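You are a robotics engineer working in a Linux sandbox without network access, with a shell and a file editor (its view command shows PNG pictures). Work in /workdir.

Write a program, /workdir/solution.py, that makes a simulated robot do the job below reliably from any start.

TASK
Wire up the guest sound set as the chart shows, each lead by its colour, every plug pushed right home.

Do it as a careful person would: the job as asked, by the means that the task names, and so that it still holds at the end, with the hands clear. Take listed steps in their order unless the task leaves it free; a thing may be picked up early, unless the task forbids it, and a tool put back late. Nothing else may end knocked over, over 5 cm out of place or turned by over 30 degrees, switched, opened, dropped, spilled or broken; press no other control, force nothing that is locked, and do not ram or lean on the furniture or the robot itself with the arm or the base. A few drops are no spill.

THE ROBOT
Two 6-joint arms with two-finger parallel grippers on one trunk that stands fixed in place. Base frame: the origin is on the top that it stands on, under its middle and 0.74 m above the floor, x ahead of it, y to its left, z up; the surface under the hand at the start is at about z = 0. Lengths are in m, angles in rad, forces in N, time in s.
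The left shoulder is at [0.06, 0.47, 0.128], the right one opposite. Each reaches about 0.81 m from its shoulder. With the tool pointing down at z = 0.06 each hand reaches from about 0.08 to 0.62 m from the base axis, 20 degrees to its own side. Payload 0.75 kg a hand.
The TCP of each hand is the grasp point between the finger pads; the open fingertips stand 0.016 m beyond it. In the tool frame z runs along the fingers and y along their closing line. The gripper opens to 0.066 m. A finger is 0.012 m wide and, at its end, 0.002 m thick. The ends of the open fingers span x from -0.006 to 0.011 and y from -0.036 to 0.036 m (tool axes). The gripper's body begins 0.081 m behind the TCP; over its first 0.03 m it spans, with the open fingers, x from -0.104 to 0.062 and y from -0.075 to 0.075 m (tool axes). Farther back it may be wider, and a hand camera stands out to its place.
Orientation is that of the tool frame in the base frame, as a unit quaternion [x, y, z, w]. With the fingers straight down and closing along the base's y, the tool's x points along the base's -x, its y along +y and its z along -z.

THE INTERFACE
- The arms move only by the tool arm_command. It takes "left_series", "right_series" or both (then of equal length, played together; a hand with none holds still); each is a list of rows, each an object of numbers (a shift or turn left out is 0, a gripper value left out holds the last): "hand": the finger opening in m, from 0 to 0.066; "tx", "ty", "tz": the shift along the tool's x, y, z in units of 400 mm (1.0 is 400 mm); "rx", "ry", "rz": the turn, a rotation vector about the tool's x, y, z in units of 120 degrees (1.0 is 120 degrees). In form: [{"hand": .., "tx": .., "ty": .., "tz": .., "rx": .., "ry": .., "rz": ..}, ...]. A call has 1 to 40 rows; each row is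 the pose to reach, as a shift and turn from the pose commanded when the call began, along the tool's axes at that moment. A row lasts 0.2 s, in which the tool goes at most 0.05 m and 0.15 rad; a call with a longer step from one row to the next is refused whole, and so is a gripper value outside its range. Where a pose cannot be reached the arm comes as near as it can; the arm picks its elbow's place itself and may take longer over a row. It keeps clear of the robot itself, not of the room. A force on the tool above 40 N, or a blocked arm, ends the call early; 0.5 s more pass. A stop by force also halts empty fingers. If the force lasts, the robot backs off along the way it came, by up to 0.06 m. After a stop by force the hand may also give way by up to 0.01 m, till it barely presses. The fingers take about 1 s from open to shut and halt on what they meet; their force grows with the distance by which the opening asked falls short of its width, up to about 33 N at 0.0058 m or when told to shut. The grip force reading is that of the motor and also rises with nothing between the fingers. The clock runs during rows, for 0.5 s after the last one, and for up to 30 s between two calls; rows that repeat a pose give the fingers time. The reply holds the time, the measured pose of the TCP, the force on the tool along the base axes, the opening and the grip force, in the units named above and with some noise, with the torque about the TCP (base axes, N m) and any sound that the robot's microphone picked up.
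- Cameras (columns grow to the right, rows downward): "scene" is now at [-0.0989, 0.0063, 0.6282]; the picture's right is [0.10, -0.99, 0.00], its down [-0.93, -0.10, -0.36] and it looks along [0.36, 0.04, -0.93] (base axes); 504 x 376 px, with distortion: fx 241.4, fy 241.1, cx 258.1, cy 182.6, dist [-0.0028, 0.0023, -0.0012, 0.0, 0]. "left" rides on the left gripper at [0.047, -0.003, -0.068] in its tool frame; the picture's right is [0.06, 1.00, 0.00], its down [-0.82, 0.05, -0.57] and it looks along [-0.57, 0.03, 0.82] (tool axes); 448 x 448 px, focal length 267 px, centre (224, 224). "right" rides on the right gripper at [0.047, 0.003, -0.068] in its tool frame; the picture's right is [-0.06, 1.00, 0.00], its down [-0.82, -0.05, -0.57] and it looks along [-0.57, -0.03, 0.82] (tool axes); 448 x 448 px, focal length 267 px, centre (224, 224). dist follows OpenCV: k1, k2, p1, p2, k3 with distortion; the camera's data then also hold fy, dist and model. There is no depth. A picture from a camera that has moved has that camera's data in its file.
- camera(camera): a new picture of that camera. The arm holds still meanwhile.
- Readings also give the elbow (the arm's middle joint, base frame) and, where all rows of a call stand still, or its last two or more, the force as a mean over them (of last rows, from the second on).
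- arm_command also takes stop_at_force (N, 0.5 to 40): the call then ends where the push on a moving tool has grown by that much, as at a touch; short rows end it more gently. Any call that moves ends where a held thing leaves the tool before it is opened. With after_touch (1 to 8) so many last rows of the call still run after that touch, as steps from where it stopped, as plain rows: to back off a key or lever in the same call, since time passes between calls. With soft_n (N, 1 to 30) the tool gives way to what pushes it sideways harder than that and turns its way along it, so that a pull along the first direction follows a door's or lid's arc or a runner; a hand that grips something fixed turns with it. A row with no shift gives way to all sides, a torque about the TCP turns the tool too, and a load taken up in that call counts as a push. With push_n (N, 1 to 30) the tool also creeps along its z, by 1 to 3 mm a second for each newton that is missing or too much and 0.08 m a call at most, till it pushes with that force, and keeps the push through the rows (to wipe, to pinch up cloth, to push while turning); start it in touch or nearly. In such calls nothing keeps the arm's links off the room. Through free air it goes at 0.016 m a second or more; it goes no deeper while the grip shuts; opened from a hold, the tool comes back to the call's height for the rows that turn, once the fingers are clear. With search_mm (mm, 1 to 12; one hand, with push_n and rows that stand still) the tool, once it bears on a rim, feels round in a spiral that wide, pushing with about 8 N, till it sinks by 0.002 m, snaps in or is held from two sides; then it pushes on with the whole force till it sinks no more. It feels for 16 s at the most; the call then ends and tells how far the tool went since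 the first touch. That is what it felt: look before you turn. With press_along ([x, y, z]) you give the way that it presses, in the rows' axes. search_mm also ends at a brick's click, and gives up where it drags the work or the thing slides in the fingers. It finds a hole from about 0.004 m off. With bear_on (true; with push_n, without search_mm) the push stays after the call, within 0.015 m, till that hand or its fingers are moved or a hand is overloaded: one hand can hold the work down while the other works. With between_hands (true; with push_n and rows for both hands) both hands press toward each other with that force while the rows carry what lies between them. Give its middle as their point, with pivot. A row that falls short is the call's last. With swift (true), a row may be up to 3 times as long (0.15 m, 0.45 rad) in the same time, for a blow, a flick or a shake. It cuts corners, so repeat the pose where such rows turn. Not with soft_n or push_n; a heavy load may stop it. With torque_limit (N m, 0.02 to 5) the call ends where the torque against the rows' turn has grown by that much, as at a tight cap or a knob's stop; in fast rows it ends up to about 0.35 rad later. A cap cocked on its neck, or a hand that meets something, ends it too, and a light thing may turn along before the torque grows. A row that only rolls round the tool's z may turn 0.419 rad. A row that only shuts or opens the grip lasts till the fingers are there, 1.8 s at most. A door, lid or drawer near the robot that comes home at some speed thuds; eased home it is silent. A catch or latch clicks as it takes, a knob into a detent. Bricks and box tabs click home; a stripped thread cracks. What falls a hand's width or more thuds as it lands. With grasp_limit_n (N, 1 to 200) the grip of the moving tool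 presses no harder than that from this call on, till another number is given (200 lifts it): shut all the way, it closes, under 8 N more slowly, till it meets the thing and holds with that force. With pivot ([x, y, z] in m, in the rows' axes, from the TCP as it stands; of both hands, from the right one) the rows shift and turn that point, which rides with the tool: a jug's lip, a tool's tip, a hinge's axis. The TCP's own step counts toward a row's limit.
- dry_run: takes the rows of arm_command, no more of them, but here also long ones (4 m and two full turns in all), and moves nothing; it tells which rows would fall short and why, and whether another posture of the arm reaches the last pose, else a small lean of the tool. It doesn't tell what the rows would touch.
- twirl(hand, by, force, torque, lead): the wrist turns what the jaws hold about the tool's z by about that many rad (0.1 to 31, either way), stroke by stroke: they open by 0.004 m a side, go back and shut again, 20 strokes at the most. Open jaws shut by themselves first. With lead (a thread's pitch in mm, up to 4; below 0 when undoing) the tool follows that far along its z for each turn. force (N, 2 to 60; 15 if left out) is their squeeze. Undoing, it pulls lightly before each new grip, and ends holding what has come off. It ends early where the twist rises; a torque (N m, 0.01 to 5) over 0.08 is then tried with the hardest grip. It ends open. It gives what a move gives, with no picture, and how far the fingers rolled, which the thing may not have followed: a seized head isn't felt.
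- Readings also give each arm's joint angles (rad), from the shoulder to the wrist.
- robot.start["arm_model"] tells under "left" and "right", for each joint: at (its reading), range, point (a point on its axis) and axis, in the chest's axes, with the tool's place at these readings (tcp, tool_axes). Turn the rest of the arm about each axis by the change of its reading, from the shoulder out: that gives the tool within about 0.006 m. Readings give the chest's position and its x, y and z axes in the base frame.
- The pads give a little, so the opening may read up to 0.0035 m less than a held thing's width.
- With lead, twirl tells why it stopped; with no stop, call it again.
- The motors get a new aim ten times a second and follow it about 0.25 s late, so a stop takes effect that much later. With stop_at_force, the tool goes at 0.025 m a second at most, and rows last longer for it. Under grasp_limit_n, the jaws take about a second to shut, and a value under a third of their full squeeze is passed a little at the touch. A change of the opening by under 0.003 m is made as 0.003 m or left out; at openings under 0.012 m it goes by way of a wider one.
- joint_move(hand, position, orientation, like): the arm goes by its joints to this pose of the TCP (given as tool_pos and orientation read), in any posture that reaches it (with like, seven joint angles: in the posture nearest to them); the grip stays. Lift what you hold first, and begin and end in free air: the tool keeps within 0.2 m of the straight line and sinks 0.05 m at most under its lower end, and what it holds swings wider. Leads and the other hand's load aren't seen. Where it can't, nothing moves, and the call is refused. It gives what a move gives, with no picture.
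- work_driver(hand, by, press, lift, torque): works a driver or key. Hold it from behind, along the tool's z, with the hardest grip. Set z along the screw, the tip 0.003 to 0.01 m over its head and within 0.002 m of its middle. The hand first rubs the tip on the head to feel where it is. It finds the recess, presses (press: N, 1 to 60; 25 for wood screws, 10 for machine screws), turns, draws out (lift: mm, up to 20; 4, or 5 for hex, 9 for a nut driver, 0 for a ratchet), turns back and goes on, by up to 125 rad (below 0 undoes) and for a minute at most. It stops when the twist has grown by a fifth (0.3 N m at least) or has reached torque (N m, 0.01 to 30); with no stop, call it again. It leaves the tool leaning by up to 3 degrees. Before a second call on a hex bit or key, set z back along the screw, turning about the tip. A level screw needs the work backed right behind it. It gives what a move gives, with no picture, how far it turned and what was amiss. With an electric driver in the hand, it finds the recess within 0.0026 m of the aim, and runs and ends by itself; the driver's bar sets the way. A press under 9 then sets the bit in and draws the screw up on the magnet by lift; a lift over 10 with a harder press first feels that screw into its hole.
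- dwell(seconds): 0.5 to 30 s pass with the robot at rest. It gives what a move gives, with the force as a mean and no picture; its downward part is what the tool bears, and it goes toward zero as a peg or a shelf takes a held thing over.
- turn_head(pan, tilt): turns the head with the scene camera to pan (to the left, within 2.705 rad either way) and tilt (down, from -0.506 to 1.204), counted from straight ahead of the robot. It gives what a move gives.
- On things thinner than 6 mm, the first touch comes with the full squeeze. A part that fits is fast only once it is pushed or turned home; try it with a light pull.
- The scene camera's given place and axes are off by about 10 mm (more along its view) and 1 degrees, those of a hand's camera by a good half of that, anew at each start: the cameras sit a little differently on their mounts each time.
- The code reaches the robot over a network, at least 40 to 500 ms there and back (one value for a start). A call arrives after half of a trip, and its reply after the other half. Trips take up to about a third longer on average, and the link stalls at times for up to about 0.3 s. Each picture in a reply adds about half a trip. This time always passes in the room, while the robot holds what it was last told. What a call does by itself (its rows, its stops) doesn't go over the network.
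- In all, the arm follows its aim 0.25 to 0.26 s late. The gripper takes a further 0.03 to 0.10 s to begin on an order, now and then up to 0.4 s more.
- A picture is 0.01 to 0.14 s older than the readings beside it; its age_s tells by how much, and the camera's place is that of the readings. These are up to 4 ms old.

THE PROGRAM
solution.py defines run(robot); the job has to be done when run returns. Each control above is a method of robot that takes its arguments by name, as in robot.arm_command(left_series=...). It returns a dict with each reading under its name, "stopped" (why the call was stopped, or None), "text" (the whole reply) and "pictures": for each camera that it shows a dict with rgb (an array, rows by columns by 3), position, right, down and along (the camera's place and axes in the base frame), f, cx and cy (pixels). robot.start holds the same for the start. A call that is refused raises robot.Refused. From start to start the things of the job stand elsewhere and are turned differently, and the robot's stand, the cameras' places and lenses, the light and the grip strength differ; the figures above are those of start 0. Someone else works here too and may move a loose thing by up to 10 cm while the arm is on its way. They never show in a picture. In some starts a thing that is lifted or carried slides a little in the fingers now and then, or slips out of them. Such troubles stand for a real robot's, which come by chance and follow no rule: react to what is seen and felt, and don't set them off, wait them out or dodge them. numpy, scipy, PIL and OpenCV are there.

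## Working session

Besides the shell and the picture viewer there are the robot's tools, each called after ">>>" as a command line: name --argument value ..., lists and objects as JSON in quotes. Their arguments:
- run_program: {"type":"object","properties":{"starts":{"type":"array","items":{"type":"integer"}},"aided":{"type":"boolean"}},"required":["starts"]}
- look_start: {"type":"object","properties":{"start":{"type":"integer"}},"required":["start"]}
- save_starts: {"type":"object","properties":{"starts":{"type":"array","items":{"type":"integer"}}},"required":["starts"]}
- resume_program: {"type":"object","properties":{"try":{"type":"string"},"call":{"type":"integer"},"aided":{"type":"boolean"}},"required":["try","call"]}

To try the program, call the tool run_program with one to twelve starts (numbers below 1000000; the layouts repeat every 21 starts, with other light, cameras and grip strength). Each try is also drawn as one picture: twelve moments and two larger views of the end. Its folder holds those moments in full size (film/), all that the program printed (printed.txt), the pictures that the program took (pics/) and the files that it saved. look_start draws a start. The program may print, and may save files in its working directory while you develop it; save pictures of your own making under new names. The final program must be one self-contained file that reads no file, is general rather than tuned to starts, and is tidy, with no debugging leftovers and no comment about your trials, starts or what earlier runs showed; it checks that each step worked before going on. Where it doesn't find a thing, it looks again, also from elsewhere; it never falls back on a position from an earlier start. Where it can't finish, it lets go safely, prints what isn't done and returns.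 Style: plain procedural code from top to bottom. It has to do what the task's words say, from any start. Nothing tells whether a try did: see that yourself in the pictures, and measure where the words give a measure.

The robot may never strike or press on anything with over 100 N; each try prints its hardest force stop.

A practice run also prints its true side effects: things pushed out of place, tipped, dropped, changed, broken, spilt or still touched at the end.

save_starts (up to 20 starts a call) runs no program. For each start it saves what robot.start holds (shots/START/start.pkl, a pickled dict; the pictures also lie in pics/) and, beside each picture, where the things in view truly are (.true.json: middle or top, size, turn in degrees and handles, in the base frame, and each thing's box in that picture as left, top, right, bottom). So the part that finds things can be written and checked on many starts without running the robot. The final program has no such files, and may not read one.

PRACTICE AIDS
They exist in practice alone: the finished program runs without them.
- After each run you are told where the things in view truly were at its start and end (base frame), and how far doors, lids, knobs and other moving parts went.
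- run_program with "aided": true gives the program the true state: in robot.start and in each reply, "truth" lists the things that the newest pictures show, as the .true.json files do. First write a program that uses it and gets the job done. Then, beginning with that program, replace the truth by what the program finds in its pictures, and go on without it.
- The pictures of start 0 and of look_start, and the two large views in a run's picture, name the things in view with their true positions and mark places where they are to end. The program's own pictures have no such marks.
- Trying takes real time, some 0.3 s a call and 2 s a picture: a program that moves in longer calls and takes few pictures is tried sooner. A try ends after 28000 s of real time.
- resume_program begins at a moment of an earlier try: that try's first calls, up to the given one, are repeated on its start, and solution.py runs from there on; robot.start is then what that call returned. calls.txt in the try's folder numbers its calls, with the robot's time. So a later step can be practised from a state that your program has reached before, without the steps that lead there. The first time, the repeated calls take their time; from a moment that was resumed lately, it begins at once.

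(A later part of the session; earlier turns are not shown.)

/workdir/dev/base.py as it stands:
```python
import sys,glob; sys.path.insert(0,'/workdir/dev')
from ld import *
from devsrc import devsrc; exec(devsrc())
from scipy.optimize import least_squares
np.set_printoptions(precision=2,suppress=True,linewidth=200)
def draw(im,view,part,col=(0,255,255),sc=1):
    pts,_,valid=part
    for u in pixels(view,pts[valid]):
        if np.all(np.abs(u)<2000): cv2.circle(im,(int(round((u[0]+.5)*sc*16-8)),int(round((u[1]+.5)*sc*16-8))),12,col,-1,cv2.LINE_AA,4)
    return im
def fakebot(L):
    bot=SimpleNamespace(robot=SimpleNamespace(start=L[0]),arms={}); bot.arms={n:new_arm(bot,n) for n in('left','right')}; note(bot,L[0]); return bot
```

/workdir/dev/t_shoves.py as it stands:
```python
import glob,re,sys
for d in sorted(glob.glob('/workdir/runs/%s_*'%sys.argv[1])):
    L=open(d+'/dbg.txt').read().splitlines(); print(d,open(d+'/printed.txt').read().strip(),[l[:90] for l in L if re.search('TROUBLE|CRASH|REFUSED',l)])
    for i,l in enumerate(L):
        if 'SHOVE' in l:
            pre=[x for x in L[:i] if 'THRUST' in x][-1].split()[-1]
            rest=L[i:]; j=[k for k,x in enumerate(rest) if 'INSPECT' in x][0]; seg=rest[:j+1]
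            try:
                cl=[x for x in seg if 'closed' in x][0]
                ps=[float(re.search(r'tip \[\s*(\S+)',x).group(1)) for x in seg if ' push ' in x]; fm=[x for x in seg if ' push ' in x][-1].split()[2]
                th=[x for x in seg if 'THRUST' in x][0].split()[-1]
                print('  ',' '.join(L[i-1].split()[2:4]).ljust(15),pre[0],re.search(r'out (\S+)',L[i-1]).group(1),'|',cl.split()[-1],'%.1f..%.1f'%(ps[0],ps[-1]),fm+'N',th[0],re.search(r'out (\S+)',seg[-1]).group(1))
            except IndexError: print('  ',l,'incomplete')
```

>>> run_program --starts '[930001,930006,930011,930016]'

```text
start 930001: the program ran to its end; ended at 1038 s after 656 calls; force stops 0; side effects: none; picture: runs/051_start930001/film.png
truly, at the start (base frame, m): yellow lead middle [0.124, 0.243, 0.003]; yellow plug middle [0.127, 0.099, 0.006], turned -170.0 degrees; yellow plug middle [0.168, 0.106, 0.006], turned -170.0 degrees; red lead middle [0.228, 0.233, 0.003]; red plug middle [0.214, 0.082, 0.007], turned -177.0 degrees; red plug middle [0.256, 0.084, 0.007], turned -177.0 degrees; blue lead middle [0.2, -0.196, 0.004]; blue plug middle [0.167, -0.042, 0.007], turned 7.0 degrees; blue plug middle [0.21, -0.051, 0.007], turned 5.0 degrees; purple lead middle [0.253, -0.315, 0.003]; purple plug middle [0.237, -0.177, 0.006], turned -8.0 degrees; purple plug middle [0.278, -0.175, 0.006], turned 0.0 degrees; headphone amp middle [0.37, -0.18, 0.037], turned -86.0 degrees; mic preamp middle [0.38, 0.205, 0.037], turned -90.0 degrees; audio interface middle [0.343, 0.01, 0.039], turned -86.0 degrees; field recorder middle [0.338, -0.325, 0.031], turned -98.0 degrees
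truly, at the end (base frame, m): yellow lead middle [0.191, 0.219, 0.012]; yellow plug middle [0.318, 0.095, 0.03], turned -90.0 degrees; yellow plug middle [0.318, 0.341, 0.03], turned -90.0 degrees; red lead middle [0.181, 0.121, 0.013]; red plug middle [0.326, 0.04, 0.03], turned -90.0 degrees; red plug middle [0.326, 0.205, 0.03], turned -90.0 degrees; blue lead middle [0.181, -0.1, 0.013]; blue plug middle [0.326, -0.02, 0.03], turned -90.0 degrees; blue plug middle [0.326, -0.18, 0.03], turned -90.0 degrees; purple lead middle [0.192, -0.203, 0.012]; purple plug middle [0.315, -0.075, 0.03], turned -90.0 degrees; purple plug middle [0.315, -0.33, 0.029], turned -90.0 degrees; field recorder middle [0.381, -0.33, 0.031], turned -90.0 degrees; jingle player middle [0.381, 0.341, 0.032], turned -90.0 degrees; mic preamp middle [0.381, 0.205, 0.037], turned -90.0 degrees; headphone amp middle [0.381, -0.181, 0.037], turned -90.0 degrees

start 930006: the program ran to its end; ended at 873 s after 659 calls; force stops 0; side effects: none; picture: runs/051_start930006/film.png
truly, at the start (base frame, m): yellow lead middle [0.189, 0.186, 0.003]; yellow plug middle [0.116, 0.069, 0.006], turned 144.0 degrees; yellow plug middle [0.149, 0.044, 0.006], turned 144.0 degrees; red lead middle [0.261, 0.361, 0.003]; red plug middle [0.237, 0.211, 0.007], turned 179.0 degrees; red plug middle [0.279, 0.21, 0.007], turned 179.0 degrees; blue lead middle [0.237, -0.149, 0.003]; blue plug middle [0.227, 0.002, 0.007], turned -4.0 degrees; blue plug middle [0.269, -0.001, 0.007], turned -4.0 degrees; purple lead middle [0.085, -0.179, 0.003]; purple plug middle [0.132, -0.046, 0.006], turned -28.0 degrees; purple plug middle [0.169, -0.066, 0.006], turned -28.0 degrees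; jingle player middle [0.366, 0.423, 0.032], turned -87.0 degrees; mic preamp middle [0.358, 0.292, 0.037], turned -83.0 degrees; field recorder middle [0.366, -0.235, 0.031], turned -98.0 degrees; wiring chart middle [0.544, 0.109, 0.139], turned -91.0 degrees
truly, at the end (base frame, m): yellow lead middle [0.191, 0.29, 0.013]; yellow plug middle [0.318, 0.184, 0.03], turned -90.0 degrees; yellow plug middle [0.318, 0.423, 0.03], turned -90.0 degrees; red lead middle [0.188, 0.231, 0.014]; red plug middle [0.326, 0.129, 0.03], turned -90.0 degrees; red plug middle [0.326, 0.293, 0.03], turned -90.0 degrees; blue lead middle [0.181, -0.01, 0.013]; blue plug middle [0.326, 0.069, 0.03], turned -90.0 degrees; blue plug middle [0.326, -0.092, 0.03], turned -90.0 degrees; purple lead middle [0.192, -0.114, 0.012]; purple plug middle [0.315, 0.014, 0.03], turned -90.0 degrees; purple plug middle [0.315, -0.239, 0.03], turned -90.0 degrees; jingle player middle [0.381, 0.423, 0.032], turned -90.0 degrees; mic preamp middle [0.381, 0.293, 0.037], turned -90.0 degrees; field recorder middle [0.381, -0.239, 0.031], turned -90.0 degrees; audio interface middle [0.381, 0.099, 0.039], turned -90.0 degrees

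start 930011: the program ran to its end; ended at 935 s after 617 calls; force stops 0; side effects: none; picture: runs/051_start930011/film.png
truly, at the start (base frame, m): yellow lead middle [0.256, 0.185, 0.003]; yellow plug middle [0.226, 0.042, 0.006], turned 177.0 degrees; yellow plug middle [0.268, 0.042, 0.006], turned 177.0 degrees; red lead middle [0.29, 0.29, 0.004]; red plug middle [0.265, 0.141, 0.007], turned 176.0 degrees; red plug middle [0.307, 0.139, 0.007], turned 177.0 degrees; blue lead middle [0.312, -0.188, 0.003]; blue plug middle [0.254, -0.049, 0.007], turned 16.0 degrees; blue plug middle [0.294, -0.036, 0.007], turned 17.0 degrees; purple lead middle [0.188, -0.185, 0.003]; purple plug middle [0.149, -0.049, 0.006], turned 7.0 degrees; purple plug middle [0.191, -0.044, 0.006], turned 8.0 degrees; headphone amp middle [0.425, -0.185, 0.037], turned -93.0 degrees; audio interface middle [0.401, 0.015, 0.039], turned -80.0 degrees; mic preamp middle [0.43, 0.205, 0.037], turned -90.0 degrees; field recorder middle [0.409, -0.318, 0.031], turned -93.0 degrees
truly, at the end (base frame, m): yellow lead middle [0.241, 0.218, 0.014]; yellow plug middle [0.368, 0.105, 0.03], turned -90.0 degrees; yellow plug middle [0.368, 0.335, 0.03], turned -89.0 degrees; red lead middle [0.249, 0.178, 0.012]; red plug middle [0.376, 0.05, 0.03], turned -90.0 degrees; red plug middle [0.376, 0.205, 0.03], turned -90.0 degrees; blue lead middle [0.241, -0.118, 0.013]; blue plug middle [0.376, -0.01, 0.03], turned -90.0 degrees; blue plug middle [0.376, -0.186, 0.03], turned -90.0 degrees; purple lead middle [0.242, -0.186, 0.012]; purple plug middle [0.365, -0.065, 0.029], turned -89.0 degrees; purple plug middle [0.365, -0.32, 0.03], turned -90.0 degrees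; jingle player middle [0.431, 0.335, 0.032], turned -90.0 degrees; field recorder middle [0.431, -0.32, 0.031], turned -90.0 degrees; mic preamp middle [0.431, 0.205, 0.037], turned -90.0 degrees; headphone amp middle [0.431, -0.186, 0.037], turned -90.0 degrees

start 930016: the program ran to its end; ended at 1249 s after 1026 calls; force stops 0; side effects: none; picture: runs/051_start930016/film.png
truly, at the start (base frame, m): yellow lead middle [0.128, 0.184, 0.003]; yellow plug middle [0.078, 0.049, 0.006], turned 168.0 degrees; yellow plug middle [0.119, 0.04, 0.006], turned 168.0 degrees; red lead middle [0.231, 0.249, 0.003]; red plug middle [0.223, 0.098, 0.007], turned -175.0 degrees; red plug middle [0.265, 0.101, 0.007], turned -175.0 degrees; blue lead middle [0.241, -0.229, 0.003]; blue plug middle [0.209, -0.08, 0.007], turned 4.0 degrees; blue plug middle [0.251, -0.077, 0.007], turned 4.0 degrees; purple lead middle [0.108, -0.174, 0.003]; purple plug middle [0.128, -0.034, 0.006], turned -16.0 degrees; purple plug middle [0.168, -0.046, 0.006], turned -16.0 degrees; mic preamp middle [0.38, 0.205, 0.037], turned -90.0 degrees; jingle player middle [0.373, 0.336, 0.032], turned -94.0 degrees; audio interface middle [0.348, 0.017, 0.039], turned -87.0 degrees; headphone amp middle [0.356, -0.185, 0.037], turned -92.0 degrees
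truly, at the end (base frame, m): yellow lead middle [0.187, 0.218, 0.012]; yellow plug middle [0.315, 0.101, 0.029], turned -91.0 degrees; yellow plug middle [0.318, 0.334, 0.03], turned -90.0 degrees; red lead middle [0.26, 0.108, 0.018]; red plug middle [0.326, 0.046, 0.03], turned -90.0 degrees; red plug middle [0.326, 0.204, 0.03], turned -89.0 degrees; blue lead middle [0.191, -0.119, 0.014]; blue plug middle [0.326, -0.014, 0.03], turned -90.0 degrees; blue plug middle [0.326, -0.183, 0.03], turned -90.0 degrees; purple lead middle [0.19, -0.184, 0.013]; purple plug middle [0.315, -0.069, 0.03], turned -90.0 degrees; purple plug middle [0.315, -0.314, 0.03], turned -90.0 degrees; jingle player middle [0.381, 0.334, 0.032], turned -90.0 degrees; field recorder middle [0.381, -0.314, 0.031], turned -90.0 degrees; mic preamp middle [0.381, 0.205, 0.037], turned -90.0 degrees; headphone amp middle [0.381, -0.183, 0.037], turned -90.0 degrees
Not done: the yellow plug is not home in the audio interface's AUX socket.
```

```bash
cd /workdir; python3 dev/t_shoves.py 051; n=$(grep -n "CONNECT yellow audio" runs/051_start930016/dbg.txt | head -1 | cut -d: -f1); tail -n +$n runs/051_start930016/dbg.txt | grep -v -E "find|lying|SEEK" | head -110 | cut -c1-150
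```

```text
/workdir/runs/051_start930001  []
   yellow jingle   T -0.7 | 6.1 17.8..17.9 19N F -0.4
   red mic         T -0.7 | 5.8 30.3..32.3 29N F -0.2
   red audio       T -0.5 | 6.1 30.1..29.5 24N F -0.2
   yellow audio    T -0.5 | 5.8 14.7..14.5 24N F 0.1
   purple field    T -0.1 | 6.1 8.9..9.4 24N F 0.9
   blue headphone  T -0.6 | 6.1 30.1..32.1 30N F -0.5
   blue audio      T -0.5 | 5.5 31.0..30.3 23N F -0.1
   purple audio    T 0.1 | 5.8 8.3..9.1 26N F 0.1
/workdir/runs/051_start930006  ['[109] TROUBLE in steer the yellow plug has slid in the fingers']
   yellow jingle   T -1.3 | 5.8 15.2..17.7 22N F -0.9
   red mic         T -0.6 | 6.1 31.2..32.1 25N F -0.4
   red audio       T -0.8 | 5.8 31.1..31.8 26N F -0.3
   yellow audio    T -0.4 | 6.1 15.0..15.9 26N F 0.1
   purple field    T 0.6 | 5.8 7.5..9.4 25N F 0.3
   blue headphone  T -0.5 | 5.4 30.1..32.3 25N F -0.5
   blue audio      T -0.1 | 5.4 29.4..30.1 21N F -0.1
   purple audio    T -0.2 | 5.8 9.6..10.0 21N F 0.0
/workdir/runs/051_start930011  []
   yellow jingle   T -1.1 | 5.5 15.4..18.0 21N F -0.9
   red mic         T -0.5 | 5.2 29.5..33.0 27N F -0.4
   red audio       T -0.2 | 5.5 30.4..31.2 23N F -0.1
   yellow audio    T -0.4 | 5.5 14.5..15.6 21N F -0.1
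   purple field    T 0.3 | 5.5 7.3..9.0 25N F 0.3
   blue headphone  T -0.2 | 5.9 30.5..32.5 26N F -0.2
   blue audio      T -0.4 | 6.2 30.8..30.7 22N F -0.2
   purple audio    T 0.2 | 11.5 8.6..8.8 30N F 0.9
/workdir/runs/051_start930016 Not done: the yellow plug is not home in the audio interface's AUX socket. []
   yellow jingle   T -1.1 | 5.1 15.4..17.9 25N F -0.6
   red mic         T -0.6 | 6.2 31.0..31.3 24N F -0.3
   red audio       T -0.4 | 5.7 30.2..30.0 24N F -0.4
   yellow audio    F 3.3 | 5.7 10.8..12.1 29N F 3.5
   yellow audio    F 3.5 | 5.7 10.0..10.3 28N F 3.4
   yellow audio    F 3.5 | 5.5 10.7..10.7 26N F 3.4
   purple field    T 0.3 | 5.7 7.9..9.0 30N F 0.3
   blue headphone  T -0.5 | 6.0 31.0..31.1 24N F -0.0
   blue audio      T -0.4 | 5.5 30.0..30.4 24N F -0.1
   purple audio    T 0.1 | 5.3 8.5..8.4 25N F 0.1
   yellow audio    F 3.6 | 5.5 9.7..10.1 26N F 3.5
   yellow audio    F 3.5 | 5.5 10.5..11.2 25N F 3.4
   yellow audio    F 3.4 | 6.0 10.6..12.1 25N F 3.4
   yellow audio    F 3.4 | 6.0 10.0..11.4 30N F 3.5
   yellow audio    F 3.5 | 5.7 10.1..11.2 26N F 3.5
   yellow audio    F 3.4 | 5.7 9.7..10.4 29N F 3.5
   yellow audio    F 3.4 | 5.7 10.1..11.3 28N F 3.4
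   yellow audio    F 3.4 | 5.5 9.6..9.5 29N F 3.5
   yellow audio    F 3.5 | 5.5 10.6..11.6 28N F 3.5
   yellow audio    F 3.4 | 5.5 9.7..11.0 27N F 3.4
   yellow audio    F 3.4 | 5.7 10.0..10.6 28N F 3.4
   yellow audio    F 3.5 | 6.0 10.7..11.2 28N F 3.5
[280] CONNECT yellow audio interface
[282] see_box audio interface True ((61, 70), (47, 47), (24, 24)) 0.8 [333.6  22.3   1. ]
[282] INSPECT yellow audio interface False out 11.2 (5, 66) [] []
[284] see_box jingle player True ((62, 62), (8, 17), (0, 0)) 0.5 [326.6 341.    1. ]
[289]   grasp firm st -19 gap 26 tilt 15 lean 0 floor 0.3 turn 0 cords 0
[291]   grasp MOVE st -23 gap 26 tilt 15 lean 0 floor 0.3 turn 0 cords 560
[295]   settled [ 0.3  0.8 -0.4] [-1.3  6.4  3.9]
[296]   closed st -22.8 dep 4.7 tilt 13.2 yaw 0.0 roll 0.0 gap 11.0
[297]   HELD st -22.8 dep 4.7 tilt 13.2 yaw 0.0 roll 0.0 gap 11.0 False
[301] PUT DOWN [150.9 202.5   7.2]
[304] see_box jingle player True ((63, 64), (7, 17), (0, 0)) 0.2 [326.6 341.    1. ]
[306] see_box mic preamp True ((53, 60), (16, 16), (0, 0)) 0.8 [330.7 211.3   0.8]
[311]   grasp firm st -19 gap 26 tilt 15 lean 0 floor 0.3 turn 0 cords 0
[314]   grasp firm st -19 gap 26 tilt 15 lean 0 floor 0.3 turn 0 cords 284
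[317]   settled [-0.5  1.   0.1] [ 0.5 -1.2  3.4]
[318]   closed st -19.0 dep 4.2 tilt 13.1 yaw -0.0 roll 0.0 gap 10.3
[320]   HELD st -19.6 dep 4.7 tilt 13.4 yaw -0.2 roll 0.0 gap 10.3 True
[322]   watch tip [-23.9   0.3   1.8] [-0.  -0.5  0.3] st -19.5 dep 4.8 tilt 12.9 yaw -0.7 roll 0.0 gap 10.3 (33, 33) ((15, 20), (22, 28), (13, 13)) F
[324]   watch tip [-14.3   0.5  -1.3] [-0.1 -0.3  0.3] st -19.4 dep 4.9 tilt 13.1 yaw -0.6 roll 0.0 gap 10.3 (33, 33) ((11, 18), (19, 19), (12, 12)) F
[326]   watch tip [-6.5 -1.   0. ] [ 0.  -0.9  0.1] st -19.6 dep 4.6 tilt 12.6 yaw -0.6 roll 0.0 gap 10.3 (34, 34) ((15, 20), (12, 12), (9, 9)) F [-4.
[328]   watch tip [-4.1 -0.1  0.7] [-0.  -0.1 -0.1] st -19.8 dep 4.5 tilt 12.5 yaw -0.6 roll 0.0 gap 10.3 (33, 34) ((15, 20), (11, 11), (5, 5)) F [-4.
[329]     push 0 tip [-1.7  1.1 -0.8] pad [ 1.1 -0.7] rot [0.1 0.  0. ] F [-3.1  6.4 -0.5]
[330]     push 0 tip [0.8 0.5 0.2] pad [0.5 0.2] rot [ 0.  0. -0.] F [-3.5  5.4 -1.2]
[331]     push 0 tip [ 2.6  0.2 -0. ] pad [0.4 0. ] rot [ 0.1  0.  -0.3] F [-4.8  6.  -0.6]
[332]     push 1 tip [ 3.4 -0.4 -0.2] pad [-0.1 -0.1] rot [ 0.2  0.3 -0.4] F [-6.   6.2 -0.6]
[333]     push 3 tip [ 4.3 -0.  -0.4] pad [ 0.1 -0.2] rot [ 0.1  0.3 -0.2] F [-6.5  4.1 -1.9]
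[334]     push 5 tip [ 5.6 -0.2  0.3] pad [0.1 0.4] rot [ 0.2  0.2 -0.5] F [-10.7   6.9  -0.3]
[335]     push 6 tip [ 8.6 -0.6  0.2] pad [-0.3  0. ] rot [ 0.2 -0.2 -0.5] F [-10.1   6.4  -1.8]
[336]     push 6 tip [ 8.4 -0.1  0.1] pad [0.1 0. ] rot [ 0.3 -0.1 -0.5] F [-11.    6.6  -1.2]
[337]     push 9 tip [ 9.6 -0.1 -0.3] pad [ 0.3 -0.3] rot [ 0.6 -0.1 -0.7] F [-15.5   9.    0.5]
[338]     push 11 tip [10.5  0.  -0.2] pad [ 0.3 -0.3] rot [ 0.5 -0.1 -0.6] F [-16.8   6.4   0.1]
[339]     push 12 tip [10.7 -0.3  0.1] pad [ 0. -0.] rot [ 0.5 -0.1 -0.7] F [-20.    9.9   0.7]
[340]     push 15 tip [10.9  0.1 -0.9] pad [ 0.5 -0.9] rot [ 0.6 -0.1 -0.7] F [-22.7   8.8  -0.3]
[341]     push 18 tip [11.2  0.2 -0.7] pad [ 0.6 -0.8] rot [ 0.6 -0.2 -0.7] F [-24.7   6.6   0.8]
[342]     push 21 tip [11.7 -0.2 -0.6] pad [ 0.3 -0.7] rot [ 0.6 -0.3 -0.9] F [-26.    4.7  -0.2]
[343]     push 23 tip [12.5  0.4 -1.4] pad [ 1.1 -1.6] rot [ 0.8 -0.3 -1.2] F [-28.2   6.6  -1.9]
[344]     back [-26.2   8.   -0.3] [-99.   -0.6 -23.  -64.6 -28.6   2.8]
[345]     back [-2.9  3.9 -3. ] [ 0. -1.  4. -3. -5.  9.]
[345]   relaxed [-2.9  3.9 -3. ] [ 0. -1.  4. -3. -5.  9.] [313.2 106.8  42.3]
[345]   THRUST False
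[347]     push 0 tip [ 9.9  0.1 -0.5] pad [ 0.1 -0.2] rot [ 0.6  0.6 -0.1] F [-6.   6.7  1.4]
[348]     push 4 tip [10.4  0.5 -0.6] pad [ 0.6 -0.2] rot [ 0.6  0.6 -0.1] F [-11.2   7.1  -0.9]
[349]     push 7 tip [10.6  0.2 -0. ] pad [0.3 0.3] rot [ 0.6  0.6 -0.3] F [-15.4   8.   -0.2]
[350]     push 9 tip [10.8  0.4  0. ] pad [0.4 0.3] rot [ 0.6  0.6 -0. ] F [-14.8   5.4   2.3]
[351]     push 12 tip [11.  -0.   0.1] pad [0.  0.4] rot [ 0.5  0.5 -0. ] F [-18.4   5.    1.9]
[352]     push 15 tip [10.5  0.8 -1.4] pad [ 0.8 -1.1] rot [ 0.7  0.6 -0.1] F [-22.1   5.2   1.1]
[353]     push 18 tip [11.3  0.6 -1.2] pad [ 0.7 -0.9] rot [ 0.7  0.4 -0.2] F [-25.2   4.6  -0.6]
[354]     push 20 tip [11.6  0.7 -1. ] pad [ 0.8 -0.9] rot [ 0.7  0.3 -0.3] F [-27.5   9.1  -0.6]
[355]     push 23 tip [13.2  0.3 -0.9] pad [ 0.7 -0.9] rot [ 0.9 -0.  -0.7] F [-30.    9.2  -0.4]
[356]     back [-27.3   9.   -0.7] [-98.2  -4.8 -19.7 -65.6 -34.7   2.1]
[357]     back [-0.3 -1.   1. ] [ 0.  2.  2. -3. -3.  5.]
[357]   relaxed [-0.3 -1.   1. ] [ 0.  2.  2. -3. -3.  5.] [315.1 107.3  42.1]
[357]   THRUST False
[359]     push 0 tip [9.9 0.1 0.3] pad [0.3 0.5] rot [ 0.2  0.4 -0.4] F [-6.3  6.2 -0.8]
[360]     push 4 tip [10.2 -0.4 -0.1] pad [-0.1  0.2] rot [ 0.2  0.4 -0.4] F [-9.2  5.7 -1.2]
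[361]     push 7 tip [10.2 -0.4 -0.1] pad [-0.1  0.2] rot [ 0.2  0.4 -0.4] F [-14.    7.3  -0.5]
[362]     push 10 tip [10.5 -0.1  0. ] pad [0.  0.2] rot [ 0.2  0.4 -0.3] F [-15.9   6.    1.4]
[363]     push 12 tip [10.8 -0.   0.1] pad [0.2 0.3] rot [ 0.3  0.3 -0.3] F [-20.3   8.1  -0.1]
[364]     push 15 tip [11.2  0.2 -0.5] pad [ 0.4 -0.3] rot [ 0.4  0.2 -0.4] F [-23.5   9.9   0.5]
[365]     push 18 tip [11.3  0.3 -1.2] pad [ 0.5 -1.1] rot [ 0.6  0.3 -0.4] F [-26.5  10.6  -1.3]
[366]     push 20 tip [11.7  0.2 -1.5] pad [ 0.6 -1.4] rot [ 0.8  0.2 -0.7] F [-28.2  10.8  -0.6]
[367]     push 23 tip [13.9  0.4 -1.8] pad [ 1. -2.] rot [ 1.  -0.3 -1.1] F [-27.4   7.9  -2.2]
[368]     push 23 tip [15.   0.3 -1.2] pad [ 0.9 -1.4] rot [ 0.9 -0.4 -1.1] F [-29.8   9.2  -1.8]
[369]     back [-28.4  10.3  -1.4] [-101.4   -1.3  -24.3  -60.4  -33.6   -0.2]
[370]     back [-3.2  3.1 -4.7] [-2.  0.  2. -1. -4.  1.]
[370]   relaxed [-3.2  3.1 -4.7] [-2.  0.  2. -1. -4.  1.] [319.1 107.   42.3]
[370]   THRUST False
[375] see_box audio interface True ((57, 67), (37, 40), (6, 6)) 1.1 [333.5  22.1   1. ]
[375] INSPECT yellow audio interface True out 3.3 (67, 67) [] []
[375] SHOVE
[377] see_box audio interface True ((26, 31), (28, 31), (7, 7)) 0.5 [333.5  22.1   0.9]
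[379]   settled [-0.6 -0.6 -0.5] [-2.1  5.4 -0.1]
[380]   closed st -38.4 dep 6.6 tilt 19.8 yaw -0.0 roll 0.0 gap 5.7
[381]     push 0 tip [10.8 -1.2 -0.7] pad [-1.2 -0.9] rot [ 0.1 -0.3  0.1] F [-4.9  2.3  3. ]
[382]     push 4 tip [11.2 -1.7 -0.5] pad [-1.6 -0.8] rot [ 0.  -0.5 -0.1] F [-7.9  1.9  2.5]
[383]     push 6 tip [11.2 -1.7 -0.5] pad [-1.6 -0.8] rot [ 0.  -0.5 -0.1] F [-10.2   3.2   1.9]
[384]     push 9 tip [11.2 -1.7 -0.5] pad [-1.6 -0.8] rot [ 0.  -0.5 -0.1] F [-14.9   4.9   2.9]
[385]     push 12 tip [11.2 -1.7 -0.5] pad [-1.6 -0.8] rot [ 0.  -0.5 -0.1] F [-16.7   4.2   2.5]
[386]     push 15 tip [11.5 -1.6 -0.3] pad [-1.6 -0.6] rot [ 0.  -0.5 -0. ] F [-19.4   2.6   0.8]
[387]     push 18 tip [12.3 -1.3 -0.3] pad [-1.1 -0.7] rot [ 0.3 -0.8 -0.4] F [-22.2   2.7   0.9]
[388]     push 20 tip [12.3 -1.3 -0.7] pad [-1.  -1.1] rot [ 0.4 -0.8 -0.5] F [-26.1   5.7  -0.1]
[389]     push 23 tip [12.2 -1.2 -0.7] pad [-0.8 -1.2] rot [ 0.5 -0.8 -0.6] F [-30.2   7.7   0.5]
[390]     push 26 tip [12.4 -1.2 -0.6] pad [-1.  -1.1] rot [ 0.3 -0.8 -0.4] F [-32.4   4.8   1.3]
[391] STOP stopped in row 2 (left hand): the arm was blocked; the commanded pose is now the measured one
[391]     push 29 tip [12.1 -1.9  0.3] pad [-1.6 -0.3] rot [ 0.4 -1.  -0.5] F [-1.   3.5  0.9]
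[392]     back [-1.   1.6  0.2] [ 1.  0.  0. -2.  0.  2.]
[392]   relaxed [-1.   1.6  0.2] [ 1.  0.  0. -2.  0.  2.] [292.  105.1  40.2]
[392]   THRUST False
[394] POSE change [-0.2 -0.  -0.2]
[396] see_box audio interface True ((56, 67), (33, 38), (11, 11)) 1.0 [333.5  22.1   0.9]
[396] INSPECT yellow audio interface True out 3.5 (66, 66) [] []
[396] CONNECT yellow audio interface
[398] see_box audio interface True ((57, 67), (36, 40), (12, 12)) 1.8 [333.5  22.1   0.9]
[398] INSPECT yellow audio interface True out 3.5 (66, 66) [] []
[398] SHOVE
[400] see_box audio interface True ((21, 30), (33, 38), (9, 9)) 0.7 [333.5  22.    0.8]
[403]   settled [ 0.5 -0.4  0.5] [-1.6  5.6 -0.8]
[404]   closed st -37.4 dep 5.7 tilt 19.4 yaw 0.0 roll 0.0 gap 5.7
[405]     push 0 tip [10.  -0.6 -0.7] pad [-0.6 -0.8] rot [-0.1 -0.1 -0. ] F [-4.6  3.2  1.1]
[406]     push 3 tip [ 9.6 -0.6 -1.8] pad [-0.5 -1.8] rot [ 0.   0.  -0.2] F [-6.1  5.1 -0.3]
[407]     push 6 tip [ 9.4 -1.1 -1.9] pad [-1.  -1.9] rot [-0.1  0.1 -0.2] F [-10.4   2.3   2.7]
[408]     push 9 tip [ 9.7 -1.1 -1.7] pad [-0.9 -1.7] rot [-0.1 -0.  -0.3] F [-13.3   0.4   1.5]
[409]     push 12 tip [ 9.7 -1.2 -1.7] pad [-0.9 -1.7] rot [-0.  -0.  -0.4] F [-16.7   1.6   1.8]
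[410]     push 15 tip [10.4 -0.6 -1.7] pad [-0.5 -1.7] rot [-0.  -0.  -0.3] F [-17.4   2.1   0.5]
[411]     push 17 tip [11.  -0.6 -1. ] pad [-0.3 -1.2] rot [ 0.2 -0.4 -0.5] F [-23.4   7.3  -1.9]
[412]     push 19 tip [11.1 -0.9 -1.6] pad [-0.5 -1.8] rot [ 0.3 -0.4 -0.6] F [-26.2   5.7  -2.1]
[413]     push 22 tip [11.1 -0.8 -1.6] pad [-0.5 -1.8] rot [ 0.3 -0.4 -0.5] F [-29.    5.2  -0.3]
[414]     push 25 tip [11.  -0.9 -1.8] pad [-0.6 -2. ] rot [ 0.2 -0.4 -0.6] F [-30.4   1.7   1. ]
[415] STOP stopped in row 2 (left hand): the arm was blocked; the commanded pose is now the measured one
[415]     push 28 tip [10.3 -1.3 -1.6] pad [-1.  -1.8] rot [ 0.3 -0.4 -0.6] F [-0.9  2.2 -0.4]
```

```bash
cd /workdir; python3 dev/show.py 051_start930016 3 2.0 crop 75 75 375 375 282 328 346 375 377 398
```

```text
(no output)
```

View /workdir/view/m.png

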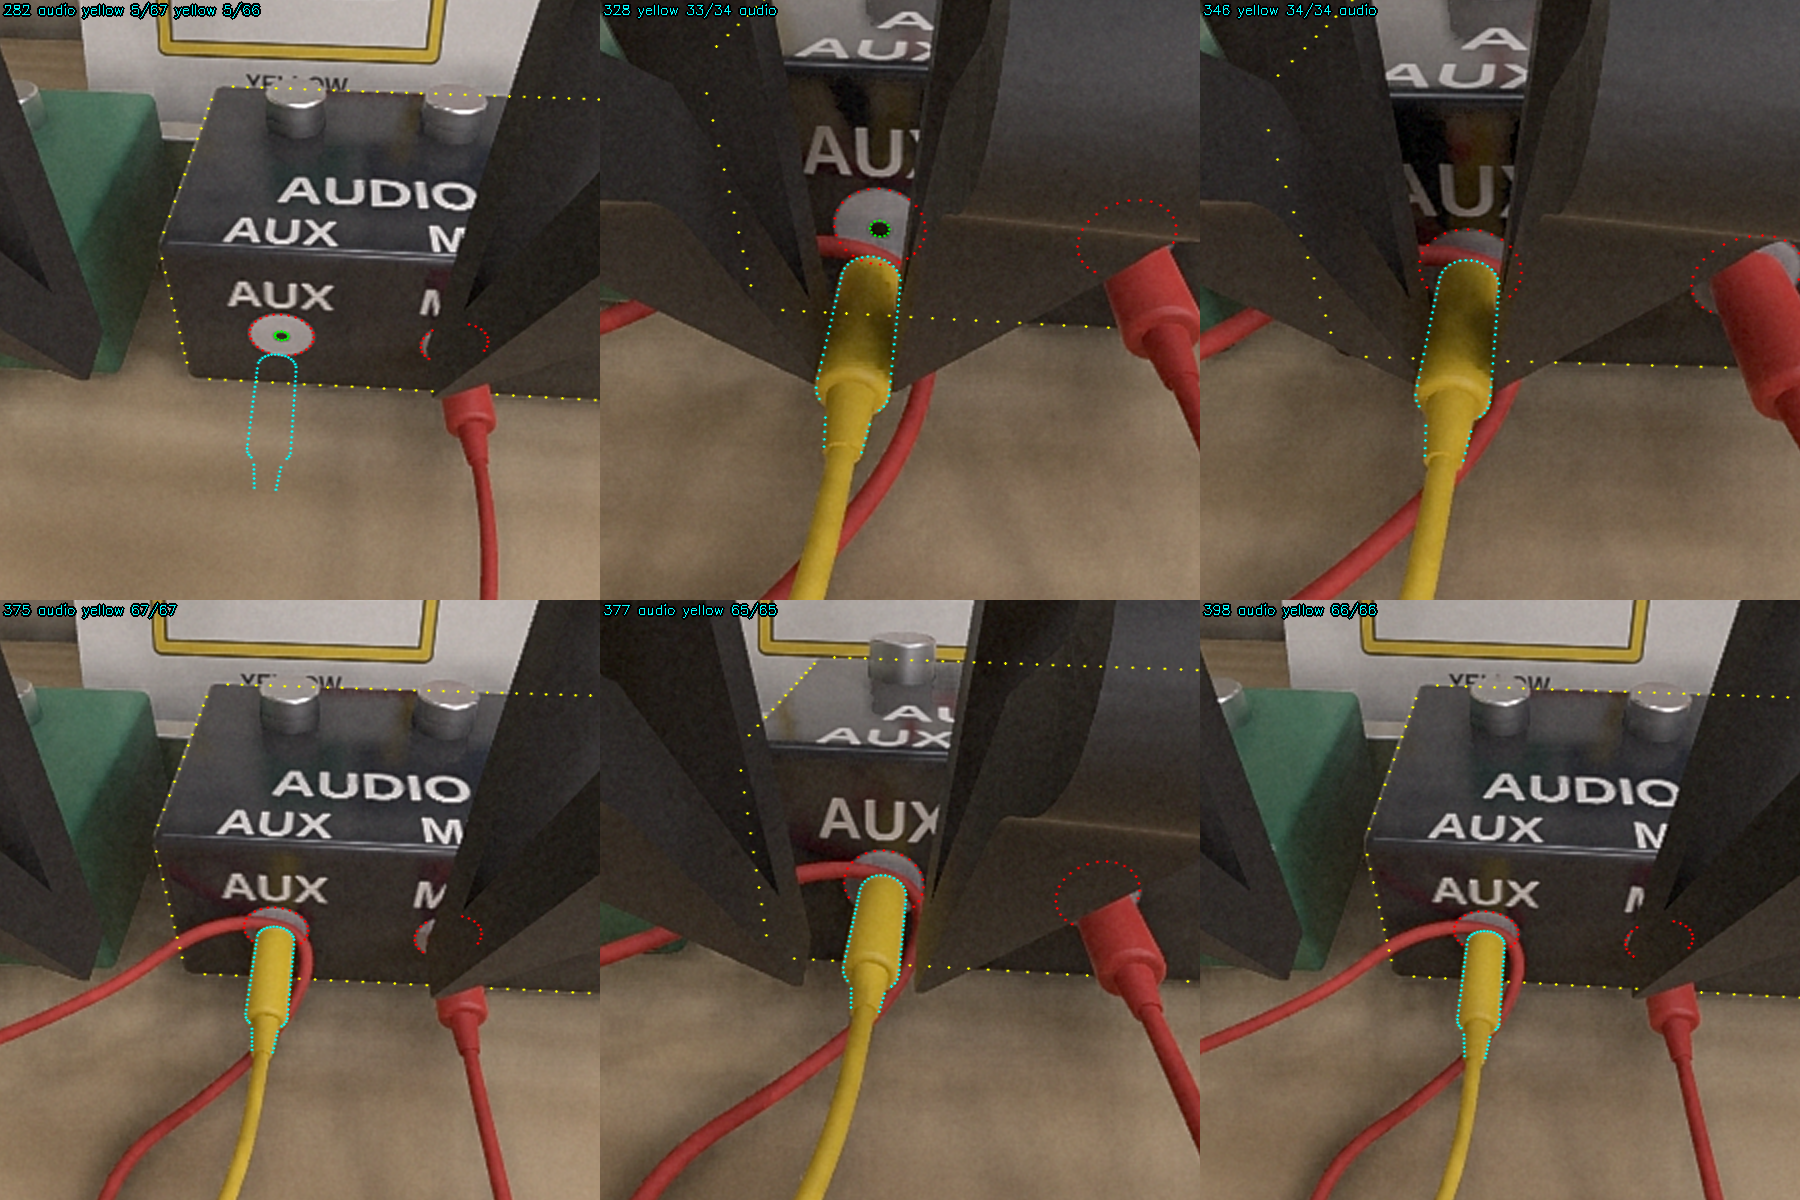

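```bash
cd /workdir; awk -F'[][]' '$2>=286 && $2<=322' runs/051_start930016/dbg.txt | cut -c1-140; python3 dev/show.py 051_start930016 4 1.0 286-324; sed -n '/^def colour_share/,/^def off_table/p' src/50_plugs.py; sed -n '/^def chroma/,/^def colour_share/p' src/50_plugs.py
```

```text
[286]  find [('0.70', '[162.6 340.4   5.9] h-172 p0'), ('0.70', '[281.  345.4   5.9] h0 p0'), ('0.70', '[ 57.  349.8   5.9] h97 p0'), ('0.67
[289]  find [('0.94', '[97.4 95.5  5.9] h-75 p0'), ('0.75', '[204.5 351.5   5.9] h-180 p0'), ('0.74', '[288.4 356.4   5.9] h7 p0'), ('0.69',
[289]   lying [95.3 95.6  4.6] h-78 p-2 (59, 66)
[289]   lying None (14, 36)
[289]   lying None (21, 66)
[289]   lying None (9, 64)
[289] SEEK yellow audio interface [95.3 95.6  4.6] h-78 p-2
[289]   grasp firm st -19 gap 26 tilt 15 lean 0 floor 0.3 turn 0 cords 0
[291]   lying [96.  97.1  7. ] h-77 p2 (51, 67)
[291]   grasp MOVE st -23 gap 26 tilt 15 lean 0 floor 0.3 turn 0 cords 560
[293]   lying [95.5 97.5  7.9] h-77 p2 (47, 65)
[295]   settled [ 0.3  0.8 -0.4] [-1.3  6.4  3.9]
[296]   closed st -22.8 dep 4.7 tilt 13.2 yaw 0.0 roll 0.0 gap 11.0
[297]   HELD st -22.8 dep 4.7 tilt 13.2 yaw 0.0 roll 0.0 gap 11.0 False
[301] PUT DOWN [150.9 202.5   7.2]
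[304] see_box jingle player True ((63, 64), (7, 17), (0, 0)) 0.2 [326.6 341.    1. ]
[306] see_box mic preamp True ((53, 60), (16, 16), (0, 0)) 0.8 [330.7 211.3   0.8]
[308]  find [('0.78', '[152.  227.8   5.9] h-90 p0'), ('0.72', '[236.1 355.7   5.9] h172 p0'), ('0.62', '[133.1 353.3   5.9] h105 p0'), ('0.
[311]  find [('1.26', '[152.  204.    5.9] h-90 p0'), ('0.78', '[233.1 365.    5.9] h172 p0'), ('0.77', '[154.  263.9   5.9] h83 p0'), ('0.7
[311]   lying [153.7 204.7   1.9] h-88 p2 (66, 66)
[311]   lying None (21, 44)
[311]   lying None (25, 66)
[311]   lying None (22, 66)
[311] SEEK yellow audio interface [153.7 204.7   1.9] h-88 p2
[311]   grasp firm st -19 gap 26 tilt 15 lean 0 floor 0.3 turn 0 cords 0
[314]   lying [152.8 204.4   5.3] h-88 p3 (67, 67)
[314]   grasp firm st -19 gap 26 tilt 15 lean 0 floor 0.3 turn 0 cords 284
[316]   lying [152.  204.4   5.8] h-88 p2 (64, 64)
[317]   settled [-0.5  1.   0.1] [ 0.5 -1.2  3.4]
[318]   closed st -19.0 dep 4.2 tilt 13.1 yaw -0.0 roll 0.0 gap 10.3
[320]   HELD st -19.6 dep 4.7 tilt 13.4 yaw -0.2 roll 0.0 gap 10.3 True
[322]   watch tip [-23.9   0.3   1.8] [-0.  -0.5  0.3] st -19.5 dep 4.8 tilt 12.9 yaw -0.7 roll 0.0 gap 10.3 (33, 33) ((15, 20), (22, 28), (
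def colour_share(view, colour):
    """How surely each pixel has a lead's colour, from 0 to 1."""
    hue, change = np.array(COLOURS[colour].hue), chroma(view.smooth) - view.wood
    along, aside = change @ hue / (hue @ hue), np.abs(change @ [hue[1], -hue[0]]) / (hue @ hue)
    return (np.clip((along - 0.4) / 0.2, 0, 1) * np.clip((0.5 * along - aside) / 0.1, 0, 1)).astype(np.float32)


def cover(view, mask, points):
    """Marks the hull of these points, given in the camera's frame, in a mask."""
    if points[:, 2].max() > 0.02:
        hull = cv2.convexHull(np.clip(pixels(view, points), -3000, 3000).astype(np.int32))
        cv2.fillConvexPoly(mask, hull, 1.0)


def corners(pose, low, high):
    return np.stack(np.meshgrid(*zip(low, high)), -1).reshape(-1, 3) @ pose[1].T + pose[0]


def plug_corners(pose, kind, margin):
    half = np.add(kind.across, margin)
    return corners(pose, np.r_[-BARREL - RELIEF - margin, -half], np.r_[margin, half])


def off_table(bot, view):
def chroma(rgb):
    logs = np.log(np.maximum(rgb, 0) + 6)
    return logs[..., [0, 2]] - logs[..., [1]]


def table_colour(view):
    """The usual colour of the table before the boxes, which shows this camera's colour cast."""
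    x, y = np.meshgrid(np.arange(0.08, 0.4, 0.005), np.arange(-0.35, 0.5, 0.005))
    uv = world_pixels(view, np.dstack([x, y, 0 * x]))
    rgb = sample(view.smooth, uv)[in_picture(view, uv)]
    return np.median(chroma(rgb[rgb.sum(1) > 0.6 * np.percentile(rgb.sum(1), 90)]), axis=0)


def colour_share(view, colour):
```

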